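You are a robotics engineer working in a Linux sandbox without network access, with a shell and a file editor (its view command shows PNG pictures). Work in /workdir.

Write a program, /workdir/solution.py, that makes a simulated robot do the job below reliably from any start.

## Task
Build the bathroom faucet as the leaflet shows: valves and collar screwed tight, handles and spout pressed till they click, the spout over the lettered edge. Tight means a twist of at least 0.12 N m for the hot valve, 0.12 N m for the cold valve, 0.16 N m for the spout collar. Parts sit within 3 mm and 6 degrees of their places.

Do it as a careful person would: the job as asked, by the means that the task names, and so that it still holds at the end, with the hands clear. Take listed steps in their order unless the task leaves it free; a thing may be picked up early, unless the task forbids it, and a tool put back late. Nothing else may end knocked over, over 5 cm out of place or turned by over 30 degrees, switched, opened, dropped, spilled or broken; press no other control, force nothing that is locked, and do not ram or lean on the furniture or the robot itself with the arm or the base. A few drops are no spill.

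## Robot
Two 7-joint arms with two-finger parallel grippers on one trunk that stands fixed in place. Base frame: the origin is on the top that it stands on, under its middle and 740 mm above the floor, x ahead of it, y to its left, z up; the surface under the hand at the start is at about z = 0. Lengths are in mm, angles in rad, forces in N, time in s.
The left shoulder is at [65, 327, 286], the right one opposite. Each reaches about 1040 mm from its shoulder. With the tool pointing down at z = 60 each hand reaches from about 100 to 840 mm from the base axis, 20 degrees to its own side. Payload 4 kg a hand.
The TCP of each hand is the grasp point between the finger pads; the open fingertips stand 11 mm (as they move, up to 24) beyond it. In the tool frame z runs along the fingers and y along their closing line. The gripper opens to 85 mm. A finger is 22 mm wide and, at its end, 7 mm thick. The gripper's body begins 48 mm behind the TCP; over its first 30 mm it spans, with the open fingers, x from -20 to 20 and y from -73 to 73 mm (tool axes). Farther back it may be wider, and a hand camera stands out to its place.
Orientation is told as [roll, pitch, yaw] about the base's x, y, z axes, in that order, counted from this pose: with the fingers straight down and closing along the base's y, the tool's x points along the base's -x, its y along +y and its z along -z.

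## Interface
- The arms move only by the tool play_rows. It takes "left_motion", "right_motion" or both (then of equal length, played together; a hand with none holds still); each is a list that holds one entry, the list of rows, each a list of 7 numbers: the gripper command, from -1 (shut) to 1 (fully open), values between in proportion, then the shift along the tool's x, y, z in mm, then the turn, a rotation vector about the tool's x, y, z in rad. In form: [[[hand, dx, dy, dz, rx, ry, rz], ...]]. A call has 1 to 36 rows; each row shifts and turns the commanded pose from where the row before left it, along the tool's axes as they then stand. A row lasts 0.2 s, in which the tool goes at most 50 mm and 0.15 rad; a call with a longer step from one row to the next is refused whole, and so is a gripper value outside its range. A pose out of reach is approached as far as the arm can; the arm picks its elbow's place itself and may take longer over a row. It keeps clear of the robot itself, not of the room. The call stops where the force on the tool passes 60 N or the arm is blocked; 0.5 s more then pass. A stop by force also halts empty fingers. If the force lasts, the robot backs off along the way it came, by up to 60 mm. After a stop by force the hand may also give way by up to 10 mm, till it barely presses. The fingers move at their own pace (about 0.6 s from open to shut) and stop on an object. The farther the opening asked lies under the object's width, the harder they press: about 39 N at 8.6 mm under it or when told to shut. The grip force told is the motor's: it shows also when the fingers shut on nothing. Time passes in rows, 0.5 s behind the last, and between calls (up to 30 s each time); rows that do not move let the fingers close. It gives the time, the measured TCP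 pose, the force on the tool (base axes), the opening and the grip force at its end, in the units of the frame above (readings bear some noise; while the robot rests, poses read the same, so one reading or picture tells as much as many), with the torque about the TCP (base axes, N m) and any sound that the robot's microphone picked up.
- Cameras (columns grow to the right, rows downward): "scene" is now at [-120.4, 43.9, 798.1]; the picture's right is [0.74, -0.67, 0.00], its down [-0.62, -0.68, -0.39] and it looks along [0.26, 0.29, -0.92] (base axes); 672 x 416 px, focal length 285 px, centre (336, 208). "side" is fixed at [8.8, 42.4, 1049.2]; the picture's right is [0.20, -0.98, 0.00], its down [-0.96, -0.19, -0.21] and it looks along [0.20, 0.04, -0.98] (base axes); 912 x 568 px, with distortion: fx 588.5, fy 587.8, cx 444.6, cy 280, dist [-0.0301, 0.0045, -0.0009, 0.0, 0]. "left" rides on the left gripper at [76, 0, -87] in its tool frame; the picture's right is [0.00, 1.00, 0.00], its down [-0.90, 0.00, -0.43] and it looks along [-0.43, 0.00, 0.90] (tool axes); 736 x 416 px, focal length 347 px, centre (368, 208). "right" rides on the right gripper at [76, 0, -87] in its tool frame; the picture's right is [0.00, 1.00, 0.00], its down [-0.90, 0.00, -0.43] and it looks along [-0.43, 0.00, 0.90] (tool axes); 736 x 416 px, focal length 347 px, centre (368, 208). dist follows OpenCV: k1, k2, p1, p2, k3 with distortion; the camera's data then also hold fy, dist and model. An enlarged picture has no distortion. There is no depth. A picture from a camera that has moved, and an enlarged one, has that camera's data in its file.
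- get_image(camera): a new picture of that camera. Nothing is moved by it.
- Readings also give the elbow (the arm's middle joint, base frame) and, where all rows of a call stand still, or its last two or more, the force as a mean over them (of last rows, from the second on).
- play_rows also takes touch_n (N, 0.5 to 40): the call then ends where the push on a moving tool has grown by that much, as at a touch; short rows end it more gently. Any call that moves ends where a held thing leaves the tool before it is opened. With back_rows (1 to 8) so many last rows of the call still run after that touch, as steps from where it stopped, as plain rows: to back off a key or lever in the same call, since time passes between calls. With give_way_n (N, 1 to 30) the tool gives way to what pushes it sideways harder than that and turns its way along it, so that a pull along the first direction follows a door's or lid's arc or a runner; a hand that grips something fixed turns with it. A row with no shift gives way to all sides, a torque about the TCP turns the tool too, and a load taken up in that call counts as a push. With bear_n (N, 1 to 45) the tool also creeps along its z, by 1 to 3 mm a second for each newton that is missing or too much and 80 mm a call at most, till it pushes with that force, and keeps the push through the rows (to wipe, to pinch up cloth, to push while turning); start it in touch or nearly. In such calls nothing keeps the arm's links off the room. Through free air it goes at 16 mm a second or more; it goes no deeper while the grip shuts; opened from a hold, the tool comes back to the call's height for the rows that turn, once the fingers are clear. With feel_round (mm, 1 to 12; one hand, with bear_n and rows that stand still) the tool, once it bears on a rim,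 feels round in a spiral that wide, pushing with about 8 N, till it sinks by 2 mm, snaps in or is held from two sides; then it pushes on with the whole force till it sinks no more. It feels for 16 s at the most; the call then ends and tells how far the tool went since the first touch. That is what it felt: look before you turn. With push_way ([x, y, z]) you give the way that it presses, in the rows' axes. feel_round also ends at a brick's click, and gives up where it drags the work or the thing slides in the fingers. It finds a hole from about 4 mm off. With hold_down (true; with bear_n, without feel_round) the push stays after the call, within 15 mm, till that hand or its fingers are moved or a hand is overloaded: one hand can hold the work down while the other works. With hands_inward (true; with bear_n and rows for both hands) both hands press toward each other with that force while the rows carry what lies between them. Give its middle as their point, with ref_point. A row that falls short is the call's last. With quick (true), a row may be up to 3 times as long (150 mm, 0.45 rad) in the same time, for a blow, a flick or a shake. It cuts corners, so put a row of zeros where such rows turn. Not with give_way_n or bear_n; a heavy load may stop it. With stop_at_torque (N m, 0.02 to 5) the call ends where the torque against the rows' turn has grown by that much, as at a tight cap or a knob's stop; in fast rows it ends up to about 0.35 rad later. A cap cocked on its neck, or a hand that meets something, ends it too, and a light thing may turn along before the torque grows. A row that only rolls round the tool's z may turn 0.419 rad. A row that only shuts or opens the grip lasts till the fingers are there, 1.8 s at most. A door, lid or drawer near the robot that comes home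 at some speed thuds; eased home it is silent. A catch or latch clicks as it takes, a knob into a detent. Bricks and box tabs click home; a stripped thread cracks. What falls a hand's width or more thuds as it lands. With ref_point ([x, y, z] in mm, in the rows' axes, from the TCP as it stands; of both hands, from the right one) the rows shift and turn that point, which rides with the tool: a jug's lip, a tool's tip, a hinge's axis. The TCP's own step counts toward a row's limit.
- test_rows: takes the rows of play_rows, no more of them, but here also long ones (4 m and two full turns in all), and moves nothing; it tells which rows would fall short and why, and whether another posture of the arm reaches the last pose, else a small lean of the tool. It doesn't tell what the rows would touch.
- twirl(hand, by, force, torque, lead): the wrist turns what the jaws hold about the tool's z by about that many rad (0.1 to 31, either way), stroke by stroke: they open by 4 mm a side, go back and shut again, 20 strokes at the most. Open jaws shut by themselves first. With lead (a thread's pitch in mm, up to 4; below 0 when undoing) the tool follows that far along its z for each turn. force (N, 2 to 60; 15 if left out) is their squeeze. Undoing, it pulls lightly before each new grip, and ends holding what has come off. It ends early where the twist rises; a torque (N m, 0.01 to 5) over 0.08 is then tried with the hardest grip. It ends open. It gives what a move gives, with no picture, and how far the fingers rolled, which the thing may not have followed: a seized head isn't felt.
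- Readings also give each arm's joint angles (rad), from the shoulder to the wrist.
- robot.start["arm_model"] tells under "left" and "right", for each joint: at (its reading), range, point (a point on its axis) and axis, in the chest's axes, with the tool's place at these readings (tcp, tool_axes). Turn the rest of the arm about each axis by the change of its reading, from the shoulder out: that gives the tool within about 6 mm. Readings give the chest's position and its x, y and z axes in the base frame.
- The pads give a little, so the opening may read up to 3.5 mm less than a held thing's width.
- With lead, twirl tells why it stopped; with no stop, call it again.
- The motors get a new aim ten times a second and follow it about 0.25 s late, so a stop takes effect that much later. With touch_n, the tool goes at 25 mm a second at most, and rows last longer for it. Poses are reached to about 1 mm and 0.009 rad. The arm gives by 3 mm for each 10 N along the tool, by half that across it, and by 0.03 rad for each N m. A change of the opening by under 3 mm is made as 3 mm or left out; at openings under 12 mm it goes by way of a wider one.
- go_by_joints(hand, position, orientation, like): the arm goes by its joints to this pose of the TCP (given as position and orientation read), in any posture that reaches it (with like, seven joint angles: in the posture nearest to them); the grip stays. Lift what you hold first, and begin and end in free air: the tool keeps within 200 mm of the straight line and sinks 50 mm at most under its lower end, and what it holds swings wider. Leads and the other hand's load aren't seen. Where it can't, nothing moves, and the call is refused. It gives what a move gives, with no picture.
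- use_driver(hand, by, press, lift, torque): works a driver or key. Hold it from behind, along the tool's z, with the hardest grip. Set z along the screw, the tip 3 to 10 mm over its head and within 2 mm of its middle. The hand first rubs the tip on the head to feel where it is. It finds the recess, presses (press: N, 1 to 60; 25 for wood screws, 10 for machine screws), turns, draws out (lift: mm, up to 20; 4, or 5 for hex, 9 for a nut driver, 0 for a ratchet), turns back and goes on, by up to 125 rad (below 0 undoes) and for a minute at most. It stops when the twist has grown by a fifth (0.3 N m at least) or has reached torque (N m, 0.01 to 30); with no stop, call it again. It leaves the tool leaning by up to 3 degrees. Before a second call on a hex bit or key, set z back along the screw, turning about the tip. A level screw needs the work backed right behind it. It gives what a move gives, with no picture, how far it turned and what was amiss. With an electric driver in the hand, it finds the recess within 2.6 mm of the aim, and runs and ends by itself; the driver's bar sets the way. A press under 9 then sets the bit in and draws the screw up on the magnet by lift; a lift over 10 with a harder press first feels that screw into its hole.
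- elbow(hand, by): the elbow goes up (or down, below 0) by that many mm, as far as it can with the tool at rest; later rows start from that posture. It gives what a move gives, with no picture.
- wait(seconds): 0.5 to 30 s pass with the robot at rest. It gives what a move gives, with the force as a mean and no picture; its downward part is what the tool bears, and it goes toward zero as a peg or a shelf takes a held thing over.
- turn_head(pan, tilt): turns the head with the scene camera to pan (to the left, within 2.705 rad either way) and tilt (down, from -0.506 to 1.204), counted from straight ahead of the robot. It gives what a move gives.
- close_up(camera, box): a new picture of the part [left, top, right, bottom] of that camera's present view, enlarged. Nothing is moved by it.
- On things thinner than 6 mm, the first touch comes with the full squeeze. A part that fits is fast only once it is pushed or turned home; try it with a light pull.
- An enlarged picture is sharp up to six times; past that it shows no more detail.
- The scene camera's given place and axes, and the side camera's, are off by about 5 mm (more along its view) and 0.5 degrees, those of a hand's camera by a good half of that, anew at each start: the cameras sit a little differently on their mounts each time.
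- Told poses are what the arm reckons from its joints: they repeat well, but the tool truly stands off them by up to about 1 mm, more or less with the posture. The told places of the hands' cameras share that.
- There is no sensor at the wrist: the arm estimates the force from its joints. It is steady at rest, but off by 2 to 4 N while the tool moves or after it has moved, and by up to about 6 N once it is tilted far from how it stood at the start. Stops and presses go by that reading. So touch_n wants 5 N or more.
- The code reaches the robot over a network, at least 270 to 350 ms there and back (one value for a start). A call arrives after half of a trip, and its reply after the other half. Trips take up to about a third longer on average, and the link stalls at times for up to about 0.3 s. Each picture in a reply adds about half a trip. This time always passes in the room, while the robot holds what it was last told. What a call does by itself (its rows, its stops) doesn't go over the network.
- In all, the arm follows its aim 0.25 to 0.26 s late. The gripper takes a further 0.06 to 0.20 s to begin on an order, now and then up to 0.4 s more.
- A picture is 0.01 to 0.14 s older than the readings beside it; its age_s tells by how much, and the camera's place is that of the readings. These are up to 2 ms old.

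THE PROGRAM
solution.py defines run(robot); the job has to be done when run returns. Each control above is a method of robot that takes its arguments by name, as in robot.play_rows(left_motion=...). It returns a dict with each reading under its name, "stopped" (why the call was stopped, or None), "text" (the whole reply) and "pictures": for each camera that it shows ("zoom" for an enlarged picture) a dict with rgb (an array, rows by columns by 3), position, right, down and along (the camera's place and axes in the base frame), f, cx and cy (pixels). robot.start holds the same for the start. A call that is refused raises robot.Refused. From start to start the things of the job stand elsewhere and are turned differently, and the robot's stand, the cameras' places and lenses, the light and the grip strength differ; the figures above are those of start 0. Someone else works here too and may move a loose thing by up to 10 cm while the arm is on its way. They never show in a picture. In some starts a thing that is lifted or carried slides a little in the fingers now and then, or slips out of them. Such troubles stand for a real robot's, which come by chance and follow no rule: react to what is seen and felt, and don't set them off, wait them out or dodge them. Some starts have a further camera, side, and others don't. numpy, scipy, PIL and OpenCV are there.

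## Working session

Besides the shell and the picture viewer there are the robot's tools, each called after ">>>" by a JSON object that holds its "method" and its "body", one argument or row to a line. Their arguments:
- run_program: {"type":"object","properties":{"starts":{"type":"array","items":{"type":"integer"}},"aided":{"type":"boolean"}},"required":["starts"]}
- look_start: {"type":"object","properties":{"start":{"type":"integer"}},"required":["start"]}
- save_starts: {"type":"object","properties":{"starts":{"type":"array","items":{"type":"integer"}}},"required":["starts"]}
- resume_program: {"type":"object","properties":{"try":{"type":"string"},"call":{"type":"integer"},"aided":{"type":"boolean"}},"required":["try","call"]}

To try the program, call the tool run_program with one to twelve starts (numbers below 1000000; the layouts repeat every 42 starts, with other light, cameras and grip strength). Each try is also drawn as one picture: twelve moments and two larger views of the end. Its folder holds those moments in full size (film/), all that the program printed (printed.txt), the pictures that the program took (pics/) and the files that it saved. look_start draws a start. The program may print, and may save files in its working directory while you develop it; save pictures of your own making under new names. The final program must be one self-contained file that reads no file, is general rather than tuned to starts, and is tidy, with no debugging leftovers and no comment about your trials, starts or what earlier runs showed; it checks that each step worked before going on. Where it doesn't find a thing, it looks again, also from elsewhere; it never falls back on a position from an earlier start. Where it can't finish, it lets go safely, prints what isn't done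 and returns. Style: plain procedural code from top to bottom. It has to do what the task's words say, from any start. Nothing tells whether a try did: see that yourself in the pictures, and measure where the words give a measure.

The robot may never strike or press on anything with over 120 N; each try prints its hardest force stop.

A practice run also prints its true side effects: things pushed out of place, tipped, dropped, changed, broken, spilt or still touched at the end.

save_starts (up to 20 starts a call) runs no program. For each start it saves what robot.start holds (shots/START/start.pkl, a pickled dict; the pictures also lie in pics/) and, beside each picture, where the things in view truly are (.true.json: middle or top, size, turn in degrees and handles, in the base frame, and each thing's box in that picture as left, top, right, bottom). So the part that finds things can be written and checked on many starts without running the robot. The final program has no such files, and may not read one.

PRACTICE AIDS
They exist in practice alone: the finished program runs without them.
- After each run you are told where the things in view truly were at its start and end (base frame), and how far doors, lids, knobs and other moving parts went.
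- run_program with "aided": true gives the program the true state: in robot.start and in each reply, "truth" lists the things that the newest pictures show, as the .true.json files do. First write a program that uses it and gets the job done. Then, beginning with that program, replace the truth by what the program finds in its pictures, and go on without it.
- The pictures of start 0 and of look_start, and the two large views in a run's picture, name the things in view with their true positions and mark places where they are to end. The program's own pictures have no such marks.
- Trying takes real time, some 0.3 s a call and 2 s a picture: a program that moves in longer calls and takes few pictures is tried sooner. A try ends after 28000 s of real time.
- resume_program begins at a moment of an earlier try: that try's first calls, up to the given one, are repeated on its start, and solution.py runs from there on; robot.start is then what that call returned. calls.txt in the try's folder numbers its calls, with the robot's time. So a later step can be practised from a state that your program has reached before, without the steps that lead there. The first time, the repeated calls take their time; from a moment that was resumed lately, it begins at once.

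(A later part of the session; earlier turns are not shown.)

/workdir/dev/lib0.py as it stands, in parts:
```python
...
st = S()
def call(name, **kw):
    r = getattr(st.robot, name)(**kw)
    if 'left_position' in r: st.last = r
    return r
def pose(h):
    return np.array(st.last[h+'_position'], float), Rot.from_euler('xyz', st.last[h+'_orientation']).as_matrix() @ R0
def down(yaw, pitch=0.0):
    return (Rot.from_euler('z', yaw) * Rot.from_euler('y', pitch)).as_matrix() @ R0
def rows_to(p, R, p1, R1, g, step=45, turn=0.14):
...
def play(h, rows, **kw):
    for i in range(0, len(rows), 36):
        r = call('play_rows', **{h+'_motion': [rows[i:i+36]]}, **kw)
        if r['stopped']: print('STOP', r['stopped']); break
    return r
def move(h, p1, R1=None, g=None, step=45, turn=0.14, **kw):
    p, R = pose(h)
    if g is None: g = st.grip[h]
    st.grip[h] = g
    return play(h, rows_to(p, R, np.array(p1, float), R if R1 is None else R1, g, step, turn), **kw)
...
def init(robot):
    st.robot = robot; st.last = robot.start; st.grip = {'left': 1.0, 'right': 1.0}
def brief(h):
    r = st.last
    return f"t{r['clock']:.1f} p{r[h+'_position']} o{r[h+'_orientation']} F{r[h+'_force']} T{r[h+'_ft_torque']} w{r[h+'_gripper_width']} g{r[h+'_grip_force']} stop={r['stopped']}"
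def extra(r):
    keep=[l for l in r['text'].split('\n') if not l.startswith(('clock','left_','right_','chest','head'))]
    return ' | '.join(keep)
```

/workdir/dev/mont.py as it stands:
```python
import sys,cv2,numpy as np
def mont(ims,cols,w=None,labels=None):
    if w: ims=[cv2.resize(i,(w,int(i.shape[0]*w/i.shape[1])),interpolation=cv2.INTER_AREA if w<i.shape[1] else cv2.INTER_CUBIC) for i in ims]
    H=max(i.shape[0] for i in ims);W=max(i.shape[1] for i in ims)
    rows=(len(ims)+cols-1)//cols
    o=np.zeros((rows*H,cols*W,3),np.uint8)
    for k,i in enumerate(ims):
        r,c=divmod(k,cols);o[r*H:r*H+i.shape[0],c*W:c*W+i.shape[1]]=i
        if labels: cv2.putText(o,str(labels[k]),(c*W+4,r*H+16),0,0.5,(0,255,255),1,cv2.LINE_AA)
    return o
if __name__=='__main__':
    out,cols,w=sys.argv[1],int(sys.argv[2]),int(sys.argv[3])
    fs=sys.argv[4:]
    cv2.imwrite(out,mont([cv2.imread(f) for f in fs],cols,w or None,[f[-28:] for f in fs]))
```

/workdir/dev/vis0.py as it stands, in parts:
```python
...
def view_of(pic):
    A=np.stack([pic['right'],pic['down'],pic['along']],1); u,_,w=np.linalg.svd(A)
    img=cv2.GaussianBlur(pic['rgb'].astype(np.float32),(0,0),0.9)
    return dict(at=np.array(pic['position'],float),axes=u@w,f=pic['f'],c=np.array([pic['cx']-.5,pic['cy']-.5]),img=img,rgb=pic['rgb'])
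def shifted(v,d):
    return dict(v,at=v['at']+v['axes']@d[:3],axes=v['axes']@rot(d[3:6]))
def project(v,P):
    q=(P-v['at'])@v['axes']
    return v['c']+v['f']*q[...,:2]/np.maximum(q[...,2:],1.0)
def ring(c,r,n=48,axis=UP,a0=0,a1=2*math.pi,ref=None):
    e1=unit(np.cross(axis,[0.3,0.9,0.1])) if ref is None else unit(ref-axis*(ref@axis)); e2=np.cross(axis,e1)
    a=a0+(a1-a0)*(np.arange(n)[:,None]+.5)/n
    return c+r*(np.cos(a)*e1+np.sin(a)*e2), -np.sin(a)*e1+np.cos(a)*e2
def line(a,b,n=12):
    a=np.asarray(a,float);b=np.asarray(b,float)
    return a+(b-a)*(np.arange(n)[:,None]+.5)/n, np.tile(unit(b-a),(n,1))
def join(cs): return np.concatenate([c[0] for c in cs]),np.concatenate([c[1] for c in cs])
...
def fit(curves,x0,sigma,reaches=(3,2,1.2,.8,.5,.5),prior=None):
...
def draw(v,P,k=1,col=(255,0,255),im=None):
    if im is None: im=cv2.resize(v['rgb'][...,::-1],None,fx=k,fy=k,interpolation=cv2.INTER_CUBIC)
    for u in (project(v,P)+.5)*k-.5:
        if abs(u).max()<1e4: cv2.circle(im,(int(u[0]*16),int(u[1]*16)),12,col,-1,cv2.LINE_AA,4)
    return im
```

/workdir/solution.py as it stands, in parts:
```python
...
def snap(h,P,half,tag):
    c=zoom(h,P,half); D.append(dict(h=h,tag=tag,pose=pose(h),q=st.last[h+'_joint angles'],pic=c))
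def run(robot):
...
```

View /workdir/view/a.png

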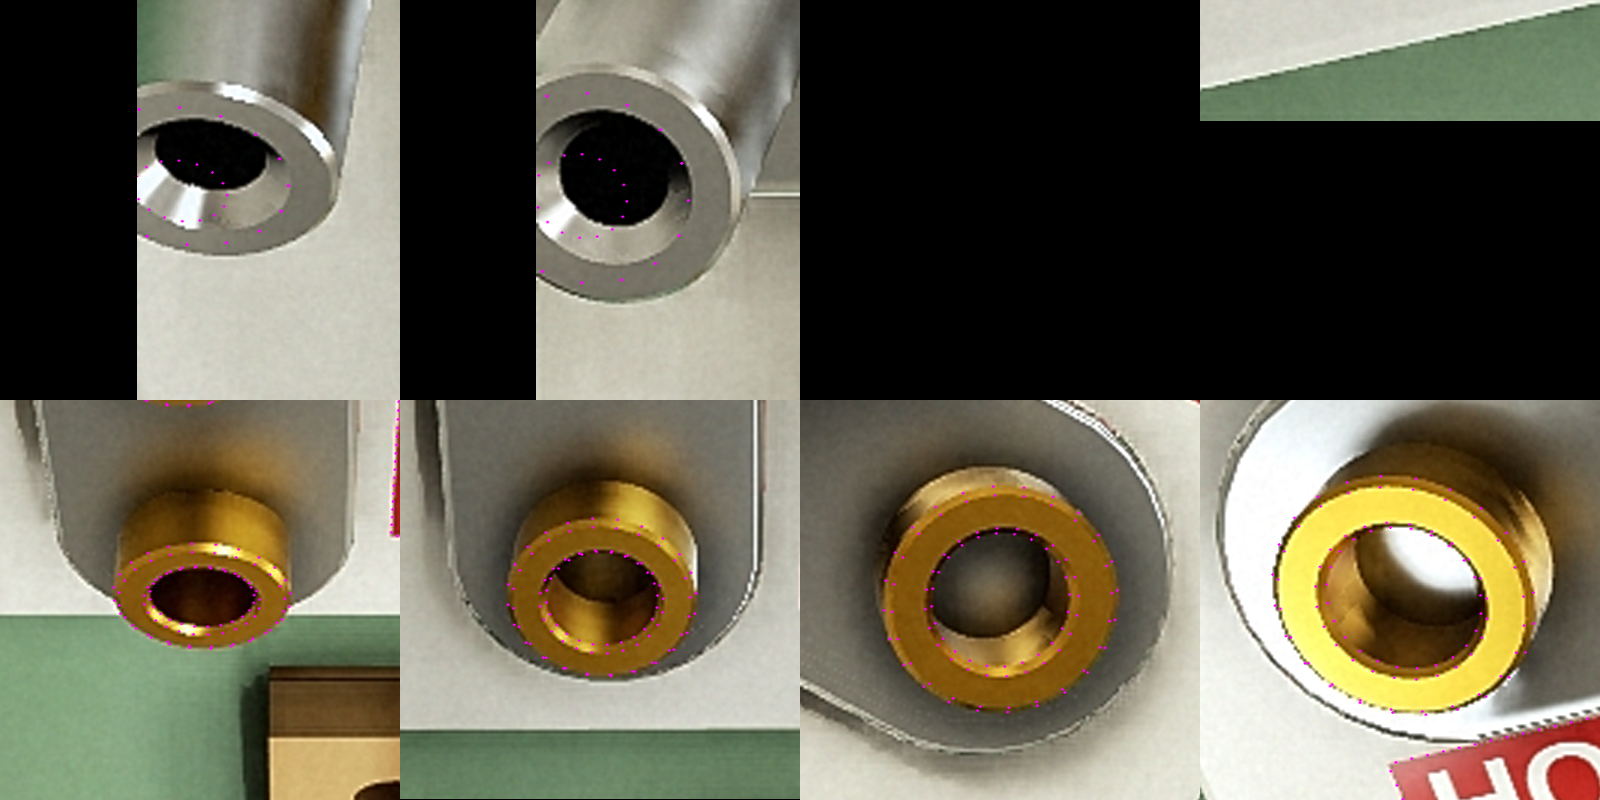

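```bash
cd /workdir
cat > dev/g5.py <<'E'
import pickle,sys,json
sys.path.insert(0,'dev')
from vis0 import *
from mont import mont
np.set_printoptions(precision=2,suppress=True,linewidth=170)
D=pickle.load(open('dev/geo1.pkl','rb'));PV=pickle.load(open('dev/g4.pkl','rb'))
V=[dict(view_of(D[i]['pic']),at=PV[i][0],axes=PV[i][1]) for i in range(40)]
def c(x): 
    P,T=join([ring(np.array([x[0],0,x[1]]),x[2]),ring(np.array([x[0],0,x[1]]),x[3]),ring(np.array([x[0],0,x[4]]),x[5]),ring(np.array([x[0],0,x[6]]),x[7])]);return [(v,P,T) for v in V]
x,inf=fit(c,[38,68,4.2,6,66.3,2.9,67.5,6.5],[1]*8,(.5,.4,.3,.3));print('tube',x,inf['good'])
x3,_=pickle.load(open('dev/g3.pkl','rb'))
def load(n):
    p=json.load(open(f'runs/005_start1/pics/{n}_zoom.json'));p['rgb']=cv2.imread(f'runs/005_start1/pics/{n}_zoom.png')[...,::-1].copy()
    v=shifted(view_of(p),x3[3:9]);v['at']=v['at']-[0,0,.9];return v
def bp(v,u,z):
    d=v['axes']@np.r_[(np.array(u)-v['c'])/v['f'],1];return v['at']+d*(z-v['at'][2])/d[2]
ims=[]
def rings(n,c0,R):
    v=load(n);R=np.array(R,float)
    def cv(x):
        P,T=join([ring(np.array([x[0],x[1],z]),r) for z,r in x[2:].reshape(-1,2)]);return [(v,P,T)]
    c0=bp(v,c0,R[0,0]);s=np.tile([.7,.7],len(R));s[0]=.01
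    x,inf=fit(cv,np.r_[c0[:2],R.ravel()],np.r_[2,2,s],(.8,.6,.4,.3));print(n,x,inf['good']);ims.append(draw(v,cv(x)[0][1]))
rings('027',(322,289),[(37,5.3),(37,18.5),(35.5,20)])
rings('030',(380,269),[(26.5,9.8),(26.5,17.5),(25,8.5),(25.5,18.5)])
rings('032',(338,255),[(26,10),(25.6,16.3),(23,19)])
v=load('024')
for u,z in [((373,46),11.5),((362,246),24.8),((356,346),24.8),((278,220),18.1),((445,230),18.1),((274,317),18.1),((438,327),18.1),((365,195),11.5),((350,396),16),((290,355),11.5),((412,360),11.5),((342,110),11.5),((400,112),11.5)]: print(u,bp(v,u,z))
ims.append(draw(v,np.array([[426,358,12.]])))
v=load('036')
for u in [(71,83),(661,85),(628,333),(102,331),(226,214),(505,215),(181,212),(271,216)]: print(u,bp(v,u,20))
cv2.imwrite('view/a.png',mont(ims,2))
E
python3 dev/g5.py
```

```text
tube [37.98 68.16  4.43  6.57 66.36  2.85 68.14  6.59] 0.7491408934707904
027 [442.44 291.33  37.     4.98  37.4   18.5   35.66  19.9 ] 0.9027777777777778
030 [409.12 210.49  26.5   10.    26.69  18.12  24.97   8.47  25.43  19.04] 0.7291666666666666
032 [385.83 116.17  26.     9.98  25.87  16.02  22.82  19.03] 1.0
(373, 46) [399.24 358.82  11.5 ]
(362, 246) [423.17 357.43  24.8 ]
(356, 346) [438.92 356.68  24.8 ]
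(278, 220) [422.6  345.72  18.1 ]
(445, 230) [424.05 369.06  18.1 ]
(274, 317) [438.15 344.87  18.1 ]
(438, 327) [439.71 368.5   18.1 ]
(365, 195) [421.8  357.87  11.5 ]
(350, 396) [452.86 355.81  16.  ]
(290, 355) [448.51 346.74  11.5 ]
(412, 360) [449.31 365.13  11.5 ]
(342, 110) [408.7  354.58  11.5 ]
(400, 112) [408.96 362.68  11.5 ]
(71, 83) [232.13 254.64  20.  ]
(661, 85) [231.45 374.47  20.  ]
(628, 333) [290.79 374.98  20.  ]
(102, 331) [291.48 254.86  20.  ]
(226, 214) [261.45 284.69  20.  ]
(505, 215) [261.11 344.85  20.  ]
(181, 212) [261.07 275.    20.  ]
(271, 216) [261.84 294.38  20.  ]
```

View /workdir/view/a.png

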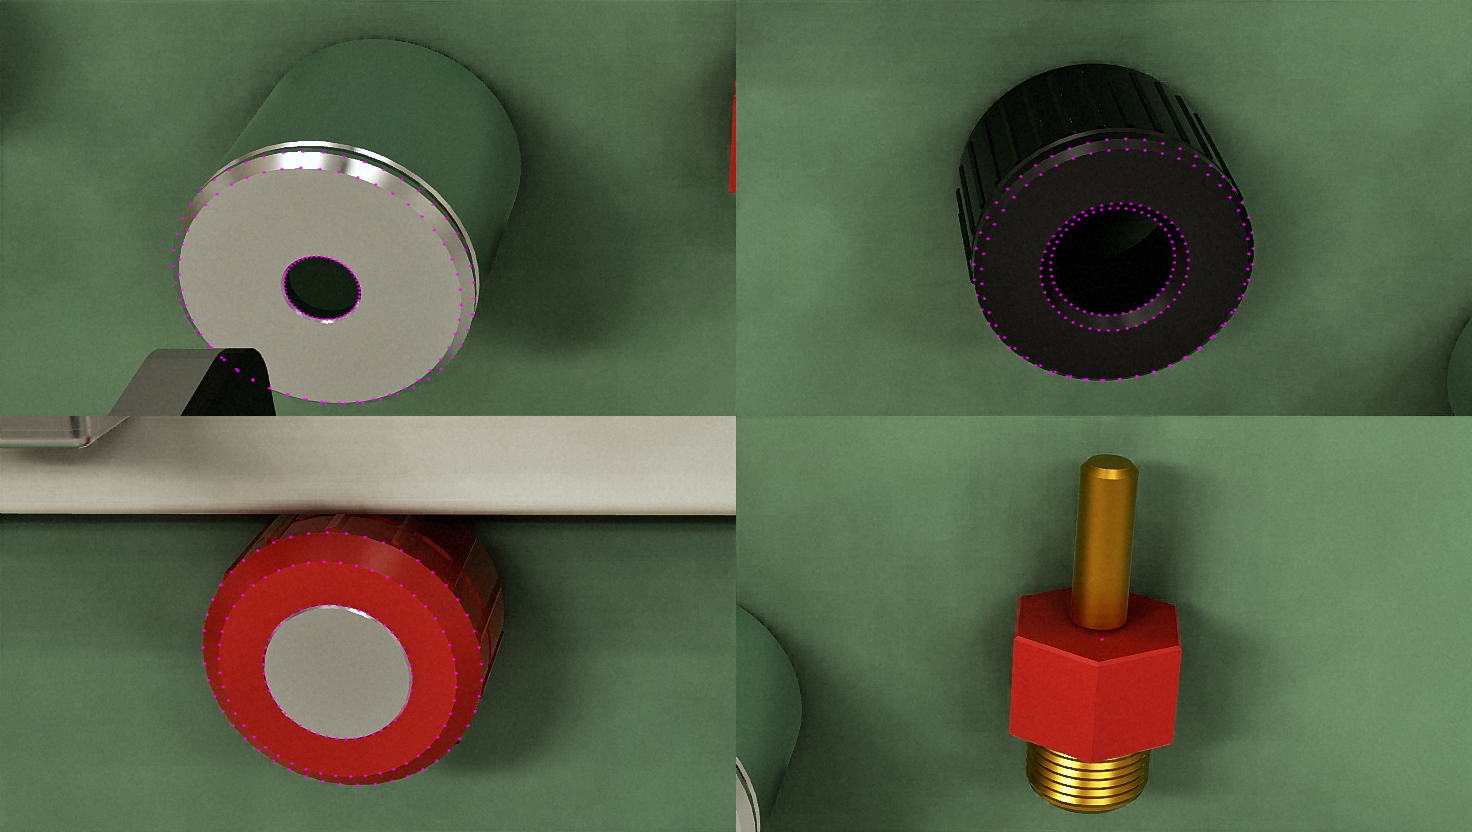

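```bash
cd /workdir
python3 - <<'E'
import pickle,numpy as np
from scipy.spatial.transform import Rotation as Rot
np.set_printoptions(precision=3,suppress=True,linewidth=160)
for s in (0,3):
  d=pickle.load(open(f'shots/{s}/start.pkl','rb'))
  for h in('left','right'):
    m=d['arm_model'][h];R=np.eye(3);t=np.zeros(3);o=[]
    for a,p,w in zip(m['at'],m['point'],m['axis']):
        w=np.array(w)/np.linalg.norm(w);p=np.array(p)
        o.append(((R@p+t).round(1).tolist(),(R@w).round(2).tolist()))
        Q=Rot.from_rotvec(w*(-a)).as_matrix();t=t+R@(p-Q@p);R=R@Q
    print(h,o,R@m['tcp']+t,(R@np.array(m['tool_axes']).T).round(2).tolist())
E
cat dev/lib0.py > solution.py; cat >> solution.py <<'E'
import pickle
D=[]
def snap(h,tag):
    c=call('get_image',camera=h)['pictures'][h]; D.append(dict(h=h,tag=tag,poses={k:pose(k) for k in('left','right')},last={k:v for k,v in st.last.items() if k!='pictures'},pic=c))
def test(h,p1,R1):
    p,R=pose(h)
    r=st.robot.test_rows(**{h+'_motion':[rows_to(p,R,np.array(p1,float),R1,1,step=20,turn=.3)]})
    print('TEST',p1,extra(r)[:130])
def run(robot):
    init(robot)
    move('right',[420,-120,260],down(0))
    # left camera looks at right gripper sideways
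    R=down(-1.57+3.14*0,-1.0)
    move('left',[420,230,330],down(0))
    R=Rot.from_euler('x',-1.45).as_matrix()@down(0.0)
    move('left',[380,120,340],R); print(brief('left'))
    for yaw in (0,1.57):
      move('right',[420,-120,260],down(yaw))
      for g in (1,0.18,-0.1,-0.46,-1):
        play('right',[[g,0,0,0,0,0,0]]); print(g,st.last['right_gripper_width']); st.grip['right']=g
        snap('left','grip'); snap('right','own')
    move('right',[420,-250,260],down(0),g=1)
    move('left',[380,250,300],down(0))
    move('left',[230,100,200],down(3.14,-0.5)); print(brief('left')); snap('left','mast')
    move('left',[130,150,200],down(3.9,-0.5)); print(brief('left')); snap('left','mast')
    move('left',[150,80,150],down(1.57,0)); print(brief('left'))
    test('left',[0,0,30],down(1.57))
    test('left',[0,0,150],down(1.57))
    test('left',[-100,80,30],down(1.57))
    move('left',[150,0,100],down(1.57,0)); print(brief('left'))
    test('left',[-50,0,30],down(1.57))
    test('left',[-50,0,100],down(1.57))
    pickle.dump(D,open('geo.pkl','wb'))
E
```

```text
left [([60.0, 330.0, -128.3], [0.0, 0.0, -1.0]), ([60.0, 335.4, -0.0], [-0.0, 1.0, 0.0]), ([60.0, 341.8, 210.4], [-0.0, 0.0, 1.0]), ([60.0, 335.4, 420.8], [0.0, 1.0, 0.0]), ([60.0, 329.0, 629.2], [0.0, -0.0, 1.0]), ([60.0, 328.8, 735.2], [0.0, 1.0, -0.0]), ([60.0, 328.5, 902.6], [-0.0, -0.0, 1.0])] [  60.073  328.465 1044.712] [[-1.0, -0.0, -0.0], [0.0, -1.0, -0.0], [-0.0, -0.0, 1.0]]
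right [([60.0, -330.0, -128.3], [0.0, 0.0, 1.0]), ([60.0, -335.3, 0.0], [-0.0, 1.0, 0.0]), ([59.9, -341.7, 210.4], [0.0, 0.0, -1.0]), ([60.0, -335.3, 420.7], [-0.0, 1.0, -0.0]), ([59.9, -329.0, 629.1], [0.0, -0.0, -1.0]), ([59.9, -328.8, 735.1], [-0.0, 1.0, -0.0]), ([59.8, -328.7, 902.6], [0.0, 0.0, -1.0])] [  59.848 -328.584 1044.593] [[-1.0, 0.0, -0.0], [-0.0, -1.0, -0.0], [-0.0, -0.0, 1.0]]
left [([60.0, 330.0, -128.3], [0.0, 0.0, -1.0]), ([60.0, 335.4, -0.0], [-0.0, 1.0, 0.0]), ([60.0, 341.8, 210.4], [-0.0, 0.0, 1.0]), ([60.0, 335.4, 420.8], [0.0, 1.0, 0.0]), ([60.0, 329.0, 629.1], [0.0, -0.0, 1.0]), ([60.0, 328.8, 735.1], [-0.0, 1.0, 0.0]), ([60.0, 328.7, 902.6], [0.0, 0.0, 1.0])] [  60.049  328.748 1044.622] [[-1.0, 0.0, 0.0], [-0.0, -1.0, 0.0], [0.0, 0.0, 1.0]]
right [([60.0, -330.0, -128.3], [0.0, 0.0, 1.0]), ([60.0, -335.3, 0.0], [-0.0, 1.0, 0.0]), ([60.0, -341.7, 210.4], [0.0, -0.0, -1.0]), ([59.9, -335.4, 420.7], [-0.0, 1.0, 0.0]), ([59.9, -329.0, 629.2], [0.0, 0.0, -1.0]), ([59.8, -328.9, 735.1], [-0.0, 1.0, 0.0]), ([59.8, -328.7, 902.6], [-0.0, 0.0, -1.0])] [  59.832 -328.654 1044.607] [[-1.0, 0.0, 0.0], [-0.0, -1.0, -0.0], [0.0, -0.0, 1.0]]
```

>>> {"method": "run_program", "body": {
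  "starts": [1]
}}

```text
start 1: the program ran to its end; ended at 61 s after 48 calls; force stops 0; side effects: none; picture: runs/008_start1/film.png
truly, at the start (base frame, mm): valve cover middle [129.0, 128.0, 19.0], turned 120.0 degrees; valve cover middle [443.0, 292.0, 19.0], turned -29.0 degrees; plug rod middle [446.0, -174.0, 41.0], turned -70.0 degrees; hot valve middle [426.0, 358.0, 12.0], turned -94.0 degrees; hot faucet handle middle [386.0, 117.0, 13.0], turned -105.0 degrees; cold valve middle [150.0, 286.0, 12.0], turned -23.0 degrees; cold faucet handle middle [150.0, -107.0, 13.0], turned -143.0 degrees; spout collar middle [410.0, 211.0, 13.0], turned 176.0 degrees; faucet spout middle [387.0, -115.0, 80.0], turned -70.0 degrees; spout block middle [433.0, -136.0, 17.0], turned -70.0 degrees; valve block middle [262.0, 315.0, 10.0], turned -90.0 degrees; leaflet middle [657.0, 17.0, 133.0], turned -89.0 degrees
truly, at the end (base frame, mm): valve cover middle [129.0, 128.0, 19.0], turned 120.0 degrees; valve cover middle [443.0, 292.0, 19.0], turned -29.0 degrees; plug rod middle [446.0, -174.0, 41.0], turned -70.0 degrees; hot valve middle [426.0, 358.0, 12.0], turned -94.0 degrees; hot faucet handle middle [386.0, 117.0, 13.0], turned -105.0 degrees; cold valve middle [150.0, 286.0, 12.0], turned -23.0 degrees; cold faucet handle middle [150.0, -107.0, 13.0], turned -143.0 degrees; spout collar middle [410.0, 211.0, 13.0], turned 176.0 degrees; faucet spout middle [387.0, -115.0, 80.0], turned -70.0 degrees; spout block middle [433.0, -136.0, 17.0], turned -70.0 degrees; valve block middle [262.0, 315.0, 10.0], turned -90.0 degrees; leaflet middle [657.0, 17.0, 133.0], turned -89.0 degrees
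t8.2 p[380.0, 120.4, 340.0] o[-1.448, -0.002, 0.0] F[3.2, -3.2, -2.9] T[-0.27, -0.36, -0.38] w85.3 g0.0 stop=None
1 85.3
0.18 50.0
-0.1 37.9
-0.46 23.2
-1 0.0
1 85.3
0.18 50.0
-0.1 37.9
-0.46 23.2
-1 0.0
t49.3 p[228.7, 100.3, 199.0] o[0.0, -0.503, 3.14] F[0.2, 0.8, -0.6] T[-0.21, 0.02, 0.21] w85.3 g0.1 stop=None
t51.9 p[130.6, 150.7, 200.0] o[0.007, -0.492, -2.389] F[1.5, -0.3, -0.8] T[-0.26, 0.02, 0.11] w85.3 g0.2 stop=None
t56.9 p[149.6, 80.3, 150.6] o[0.002, -0.002, 1.567] F[0.4, 0.1, -1.9] T[0.04, 0.24, 0.01] w85.3 g0.0 stop=None
TEST [0, 0, 30] left hand would fall short: row 6, 7, 8, 9, 10, 11 (row 6: the arm would meet the robot's body; short by 6.0 mm and 0.0 rad; no cl
TEST [0, 0, 150] left hand would fall short: row 6, 7, 8, 9 (row 6: the arm would meet the robot's body; short by 9.0 mm and 0.0 rad; no clear post
TEST [-100, 80, 30] left hand would fall short: row 8, 9, 10, 11, 12, 13, 14 (row 8: the arm would meet the robot's body; short by 20.0 mm and 0.0 rad
t60.2 p[149.5, -0.5, 100.6] o[0.004, 0.005, 1.569] F[-0.3, 0.1, -1.1] T[-0.12, -0.05, -0.01] w85.3 g0.0 stop=None
TEST [-50, 0, 30] left hand would fall short: row 4, 5, 6, 7, 8, 9, 10, 11 (row 4: the arm would meet the robot's body; short by 13.0 mm and 0.0 rad
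TEST [-50, 0, 100] left hand would fall short: row 4, 5, 6, 7, 8, 9, 10 (row 4: the arm would meet the robot's body; short by 14.0 mm and 0.0 rad; no
```

```bash
cd /workdir; cp runs/008_start1/geo.pkl dev/geo2.pkl; cat > dev/g6.py <<'E'
import pickle,sys
sys.path.insert(0,'dev')
from vis0 import *
from mont import mont
D=pickle.load(open('dev/geo2.pkl','rb'))
x3,_=pickle.load(open('dev/g3.pkl','rb'))
def ortho(d,ax,off,k=2.2):
    v=shifted(view_of(d['pic']),x3[3:9]);p,R=d['poses']['right']
    a,b=np.meshgrid(np.arange(-120,120,1/k),np.arange(-300,40,1/k))
    L=np.zeros(a.shape+(3,));L[...,ax]=a;L[...,2]=b;L[...,1-ax]=off
    u=project(v,p+L@R.T).astype(np.float32)
    im=cv2.remap(np.clip((v['rgb'][...,::-1]/255.)**.6*255,0,255).astype(np.uint8),u[...,0],u[...,1],cv2.INTER_CUBIC)
    for t in range(-300,41,20):
        y=int((t+300)*k);cv2.line(im,(0,y),(999,y),(0,200,255),1);cv2.putText(im,str(t),(0,y),0,.4,(0,0,255))
    for t in range(-120,121,20):
        x=int((t+120)*k);cv2.line(im,(x,0),(x,999),(0,200,255),1);cv2.putText(im,str(t),(x,10),0,.4,(0,0,255))
    return im
cv2.imwrite('view/a.png',mont([ortho(D[0],0,0),ortho(D[10],1,0),ortho(D[12],1,0),ortho(D[16],1,0)],4))
cv2.imwrite('view/b.png',mont([D[i]['pic']['rgb'][...,::-1] for i in(20,21)],2))
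E
python3 dev/g6.py
```

```text
(no output)
```

View /workdir/view/a.png

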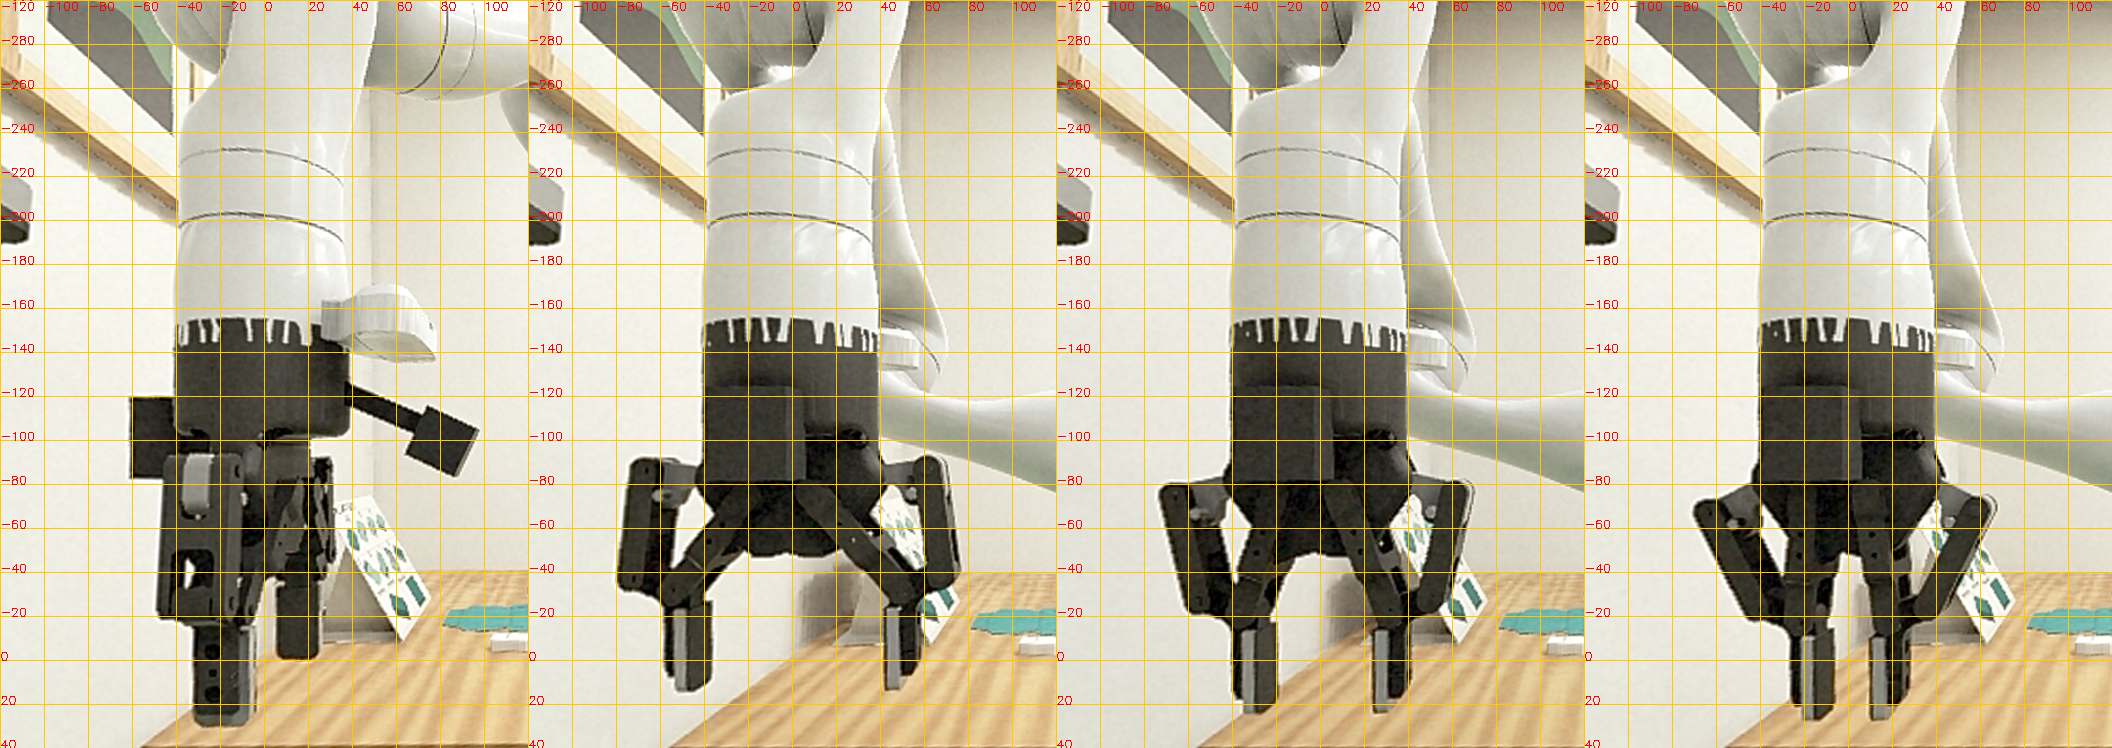

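View /workdir/view/b.png

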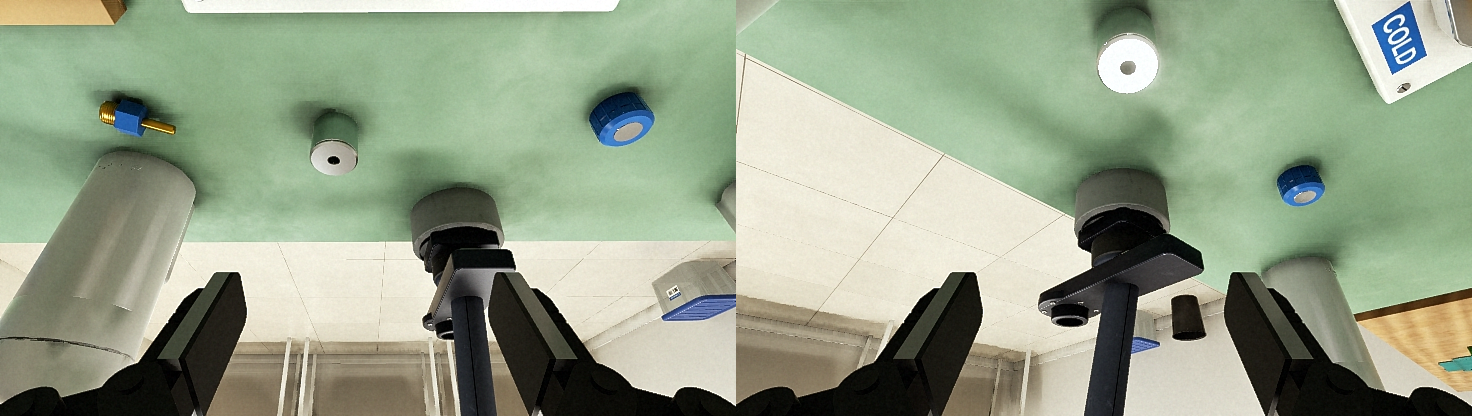

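```bash
cd /workdir
cat > dev/g7.py <<'E'
import pickle,sys
sys.path.insert(0,'dev')
from vis0 import *
from mont import mont
ims=[]
for s in range(42):
    d=pickle.load(open(f'shots/{s}/start.pkl','rb'))
    if s in(0,3,4,8,12,15,21,37,41): print(s,d['left_joint angles'],d['left_elbow'],d['right_joint angles'],d['right_elbow'])
    if s in(1,3,4,41,21,32):
        v=view_of(d['pictures']['scene'])
        x,y=np.meshgrid(np.arange(1200,-400,-3),np.arange(1000,-900,-3),indexing='ij')
        u=project(v,np.stack([x,y,0*x],-1)).astype(np.float32)
        im=cv2.remap(v['rgb'][...,::-1].copy(),u[...,0],u[...,1],cv2.INTER_LINEAR)
        for t in range(-400,1200,200): cv2.line(im,(0,(1200-t)//3),(999,(1200-t)//3),(0,200,255),1);cv2.putText(im,str(t),(0,(1200-t)//3),0,.4,(0,0,255))
        for t in range(-800,1000,200): cv2.line(im,((1000-t)//3,0),((1000-t)//3,999),(0,200,255),1);cv2.putText(im,str(t),((1000-t)//3,30),0,.4,(0,0,255))
        ims.append(im)
cv2.imwrite('view/a.png',mont(ims,3,None,(1,3,4,21,32,41)))
Q=np.array([[pickle.load(open(f'shots/{s}/start.pkl','rb'))[h+'_joint angles'] for h in('left','right')] for s in range(44)])
print(Q.min(0),Q.max(0))
E
python3 dev/g7.py
```

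```text
0 [2.082, -0.815, 1.264, 1.763, 0.773, 1.656, 2.283] [216.0, 588.9, 579.0] [0.361, 0.401, -0.325, 1.306, 0.126, 1.454, 2.464] [213.9, -278.0, 674.1]
3 [-0.272, 0.194, -0.703, 1.656, 0.129, 1.337, 2.693] [132.0, 357.1, 700.1] [-0.14, 0.335, -0.789, 1.522, 0.239, 1.384, 2.477] [191.8, -356.0, 684.8]
4 [-0.07, 0.328, -0.658, 1.623, 0.204, 1.264, 2.515] [190.9, 346.0, 684.9] [-0.394, 0.325, -1.054, 1.497, 0.283, 1.484, 2.477] [175.9, -388.2, 686.0]
8 [0.255, 0.243, 0.693, 1.45, -0.155, 1.504, -2.707] [163.1, 309.9, 692.9] [0.808, 0.361, 0.012, 1.442, -0.005, 1.34, 2.342] [166.1, -225.9, 680.1]
12 [-0.169, 0.147, 0.485, 1.522, -0.068, 1.489, -2.485] [123.1, 347.1, 702.1] [0.803, 0.644, -0.002, 0.916, 0.0, 1.581, 2.337] [240.0, -152.0, 622.0]
15 [-0.524, 0.389, 0.276, 1.464, -0.106, 1.304, -2.334] [197.1, 416.1, 674.2] [0.862, 0.463, 0.005, 1.461, -0.003, 1.218, 2.283] [186.0, -191.0, 661.9]
21 [-0.03, 0.22, 0.539, 1.459, -0.113, 1.491, -2.574] [155.0, 338.9, 696.0] [0.866, 0.367, 0.066, 1.255, -0.024, 1.518, 2.339] [161.9, -218.0, 678.0]
37 [-1.599, 0.112, -0.515, 1.73, 0.056, 1.314, -2.072] [53.1, 374.1, 704.0] [0.853, 0.382, 0.033, 1.279, -0.014, 1.48, 2.321] [167.0, -215.0, 676.0]
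41 [-0.099, 0.342, -0.766, 1.484, 0.239, 1.41, 2.466] [196.0, 351.1, 684.2] [2.119, -0.539, 1.302, 1.74, 0.518, 1.56, 2.278] [177.9, -505.0, 650.1]
[[-1.599 -0.815 -1.621  0.834 -0.567  1.213 -2.779]
 [-0.88  -0.632 -1.606  0.916 -0.478  1.218 -2.608]] [[2.082 0.703 1.264 1.763 0.773 1.751 2.719]
 [2.119 0.705 1.485 1.74  0.707 1.623 2.574]]
```

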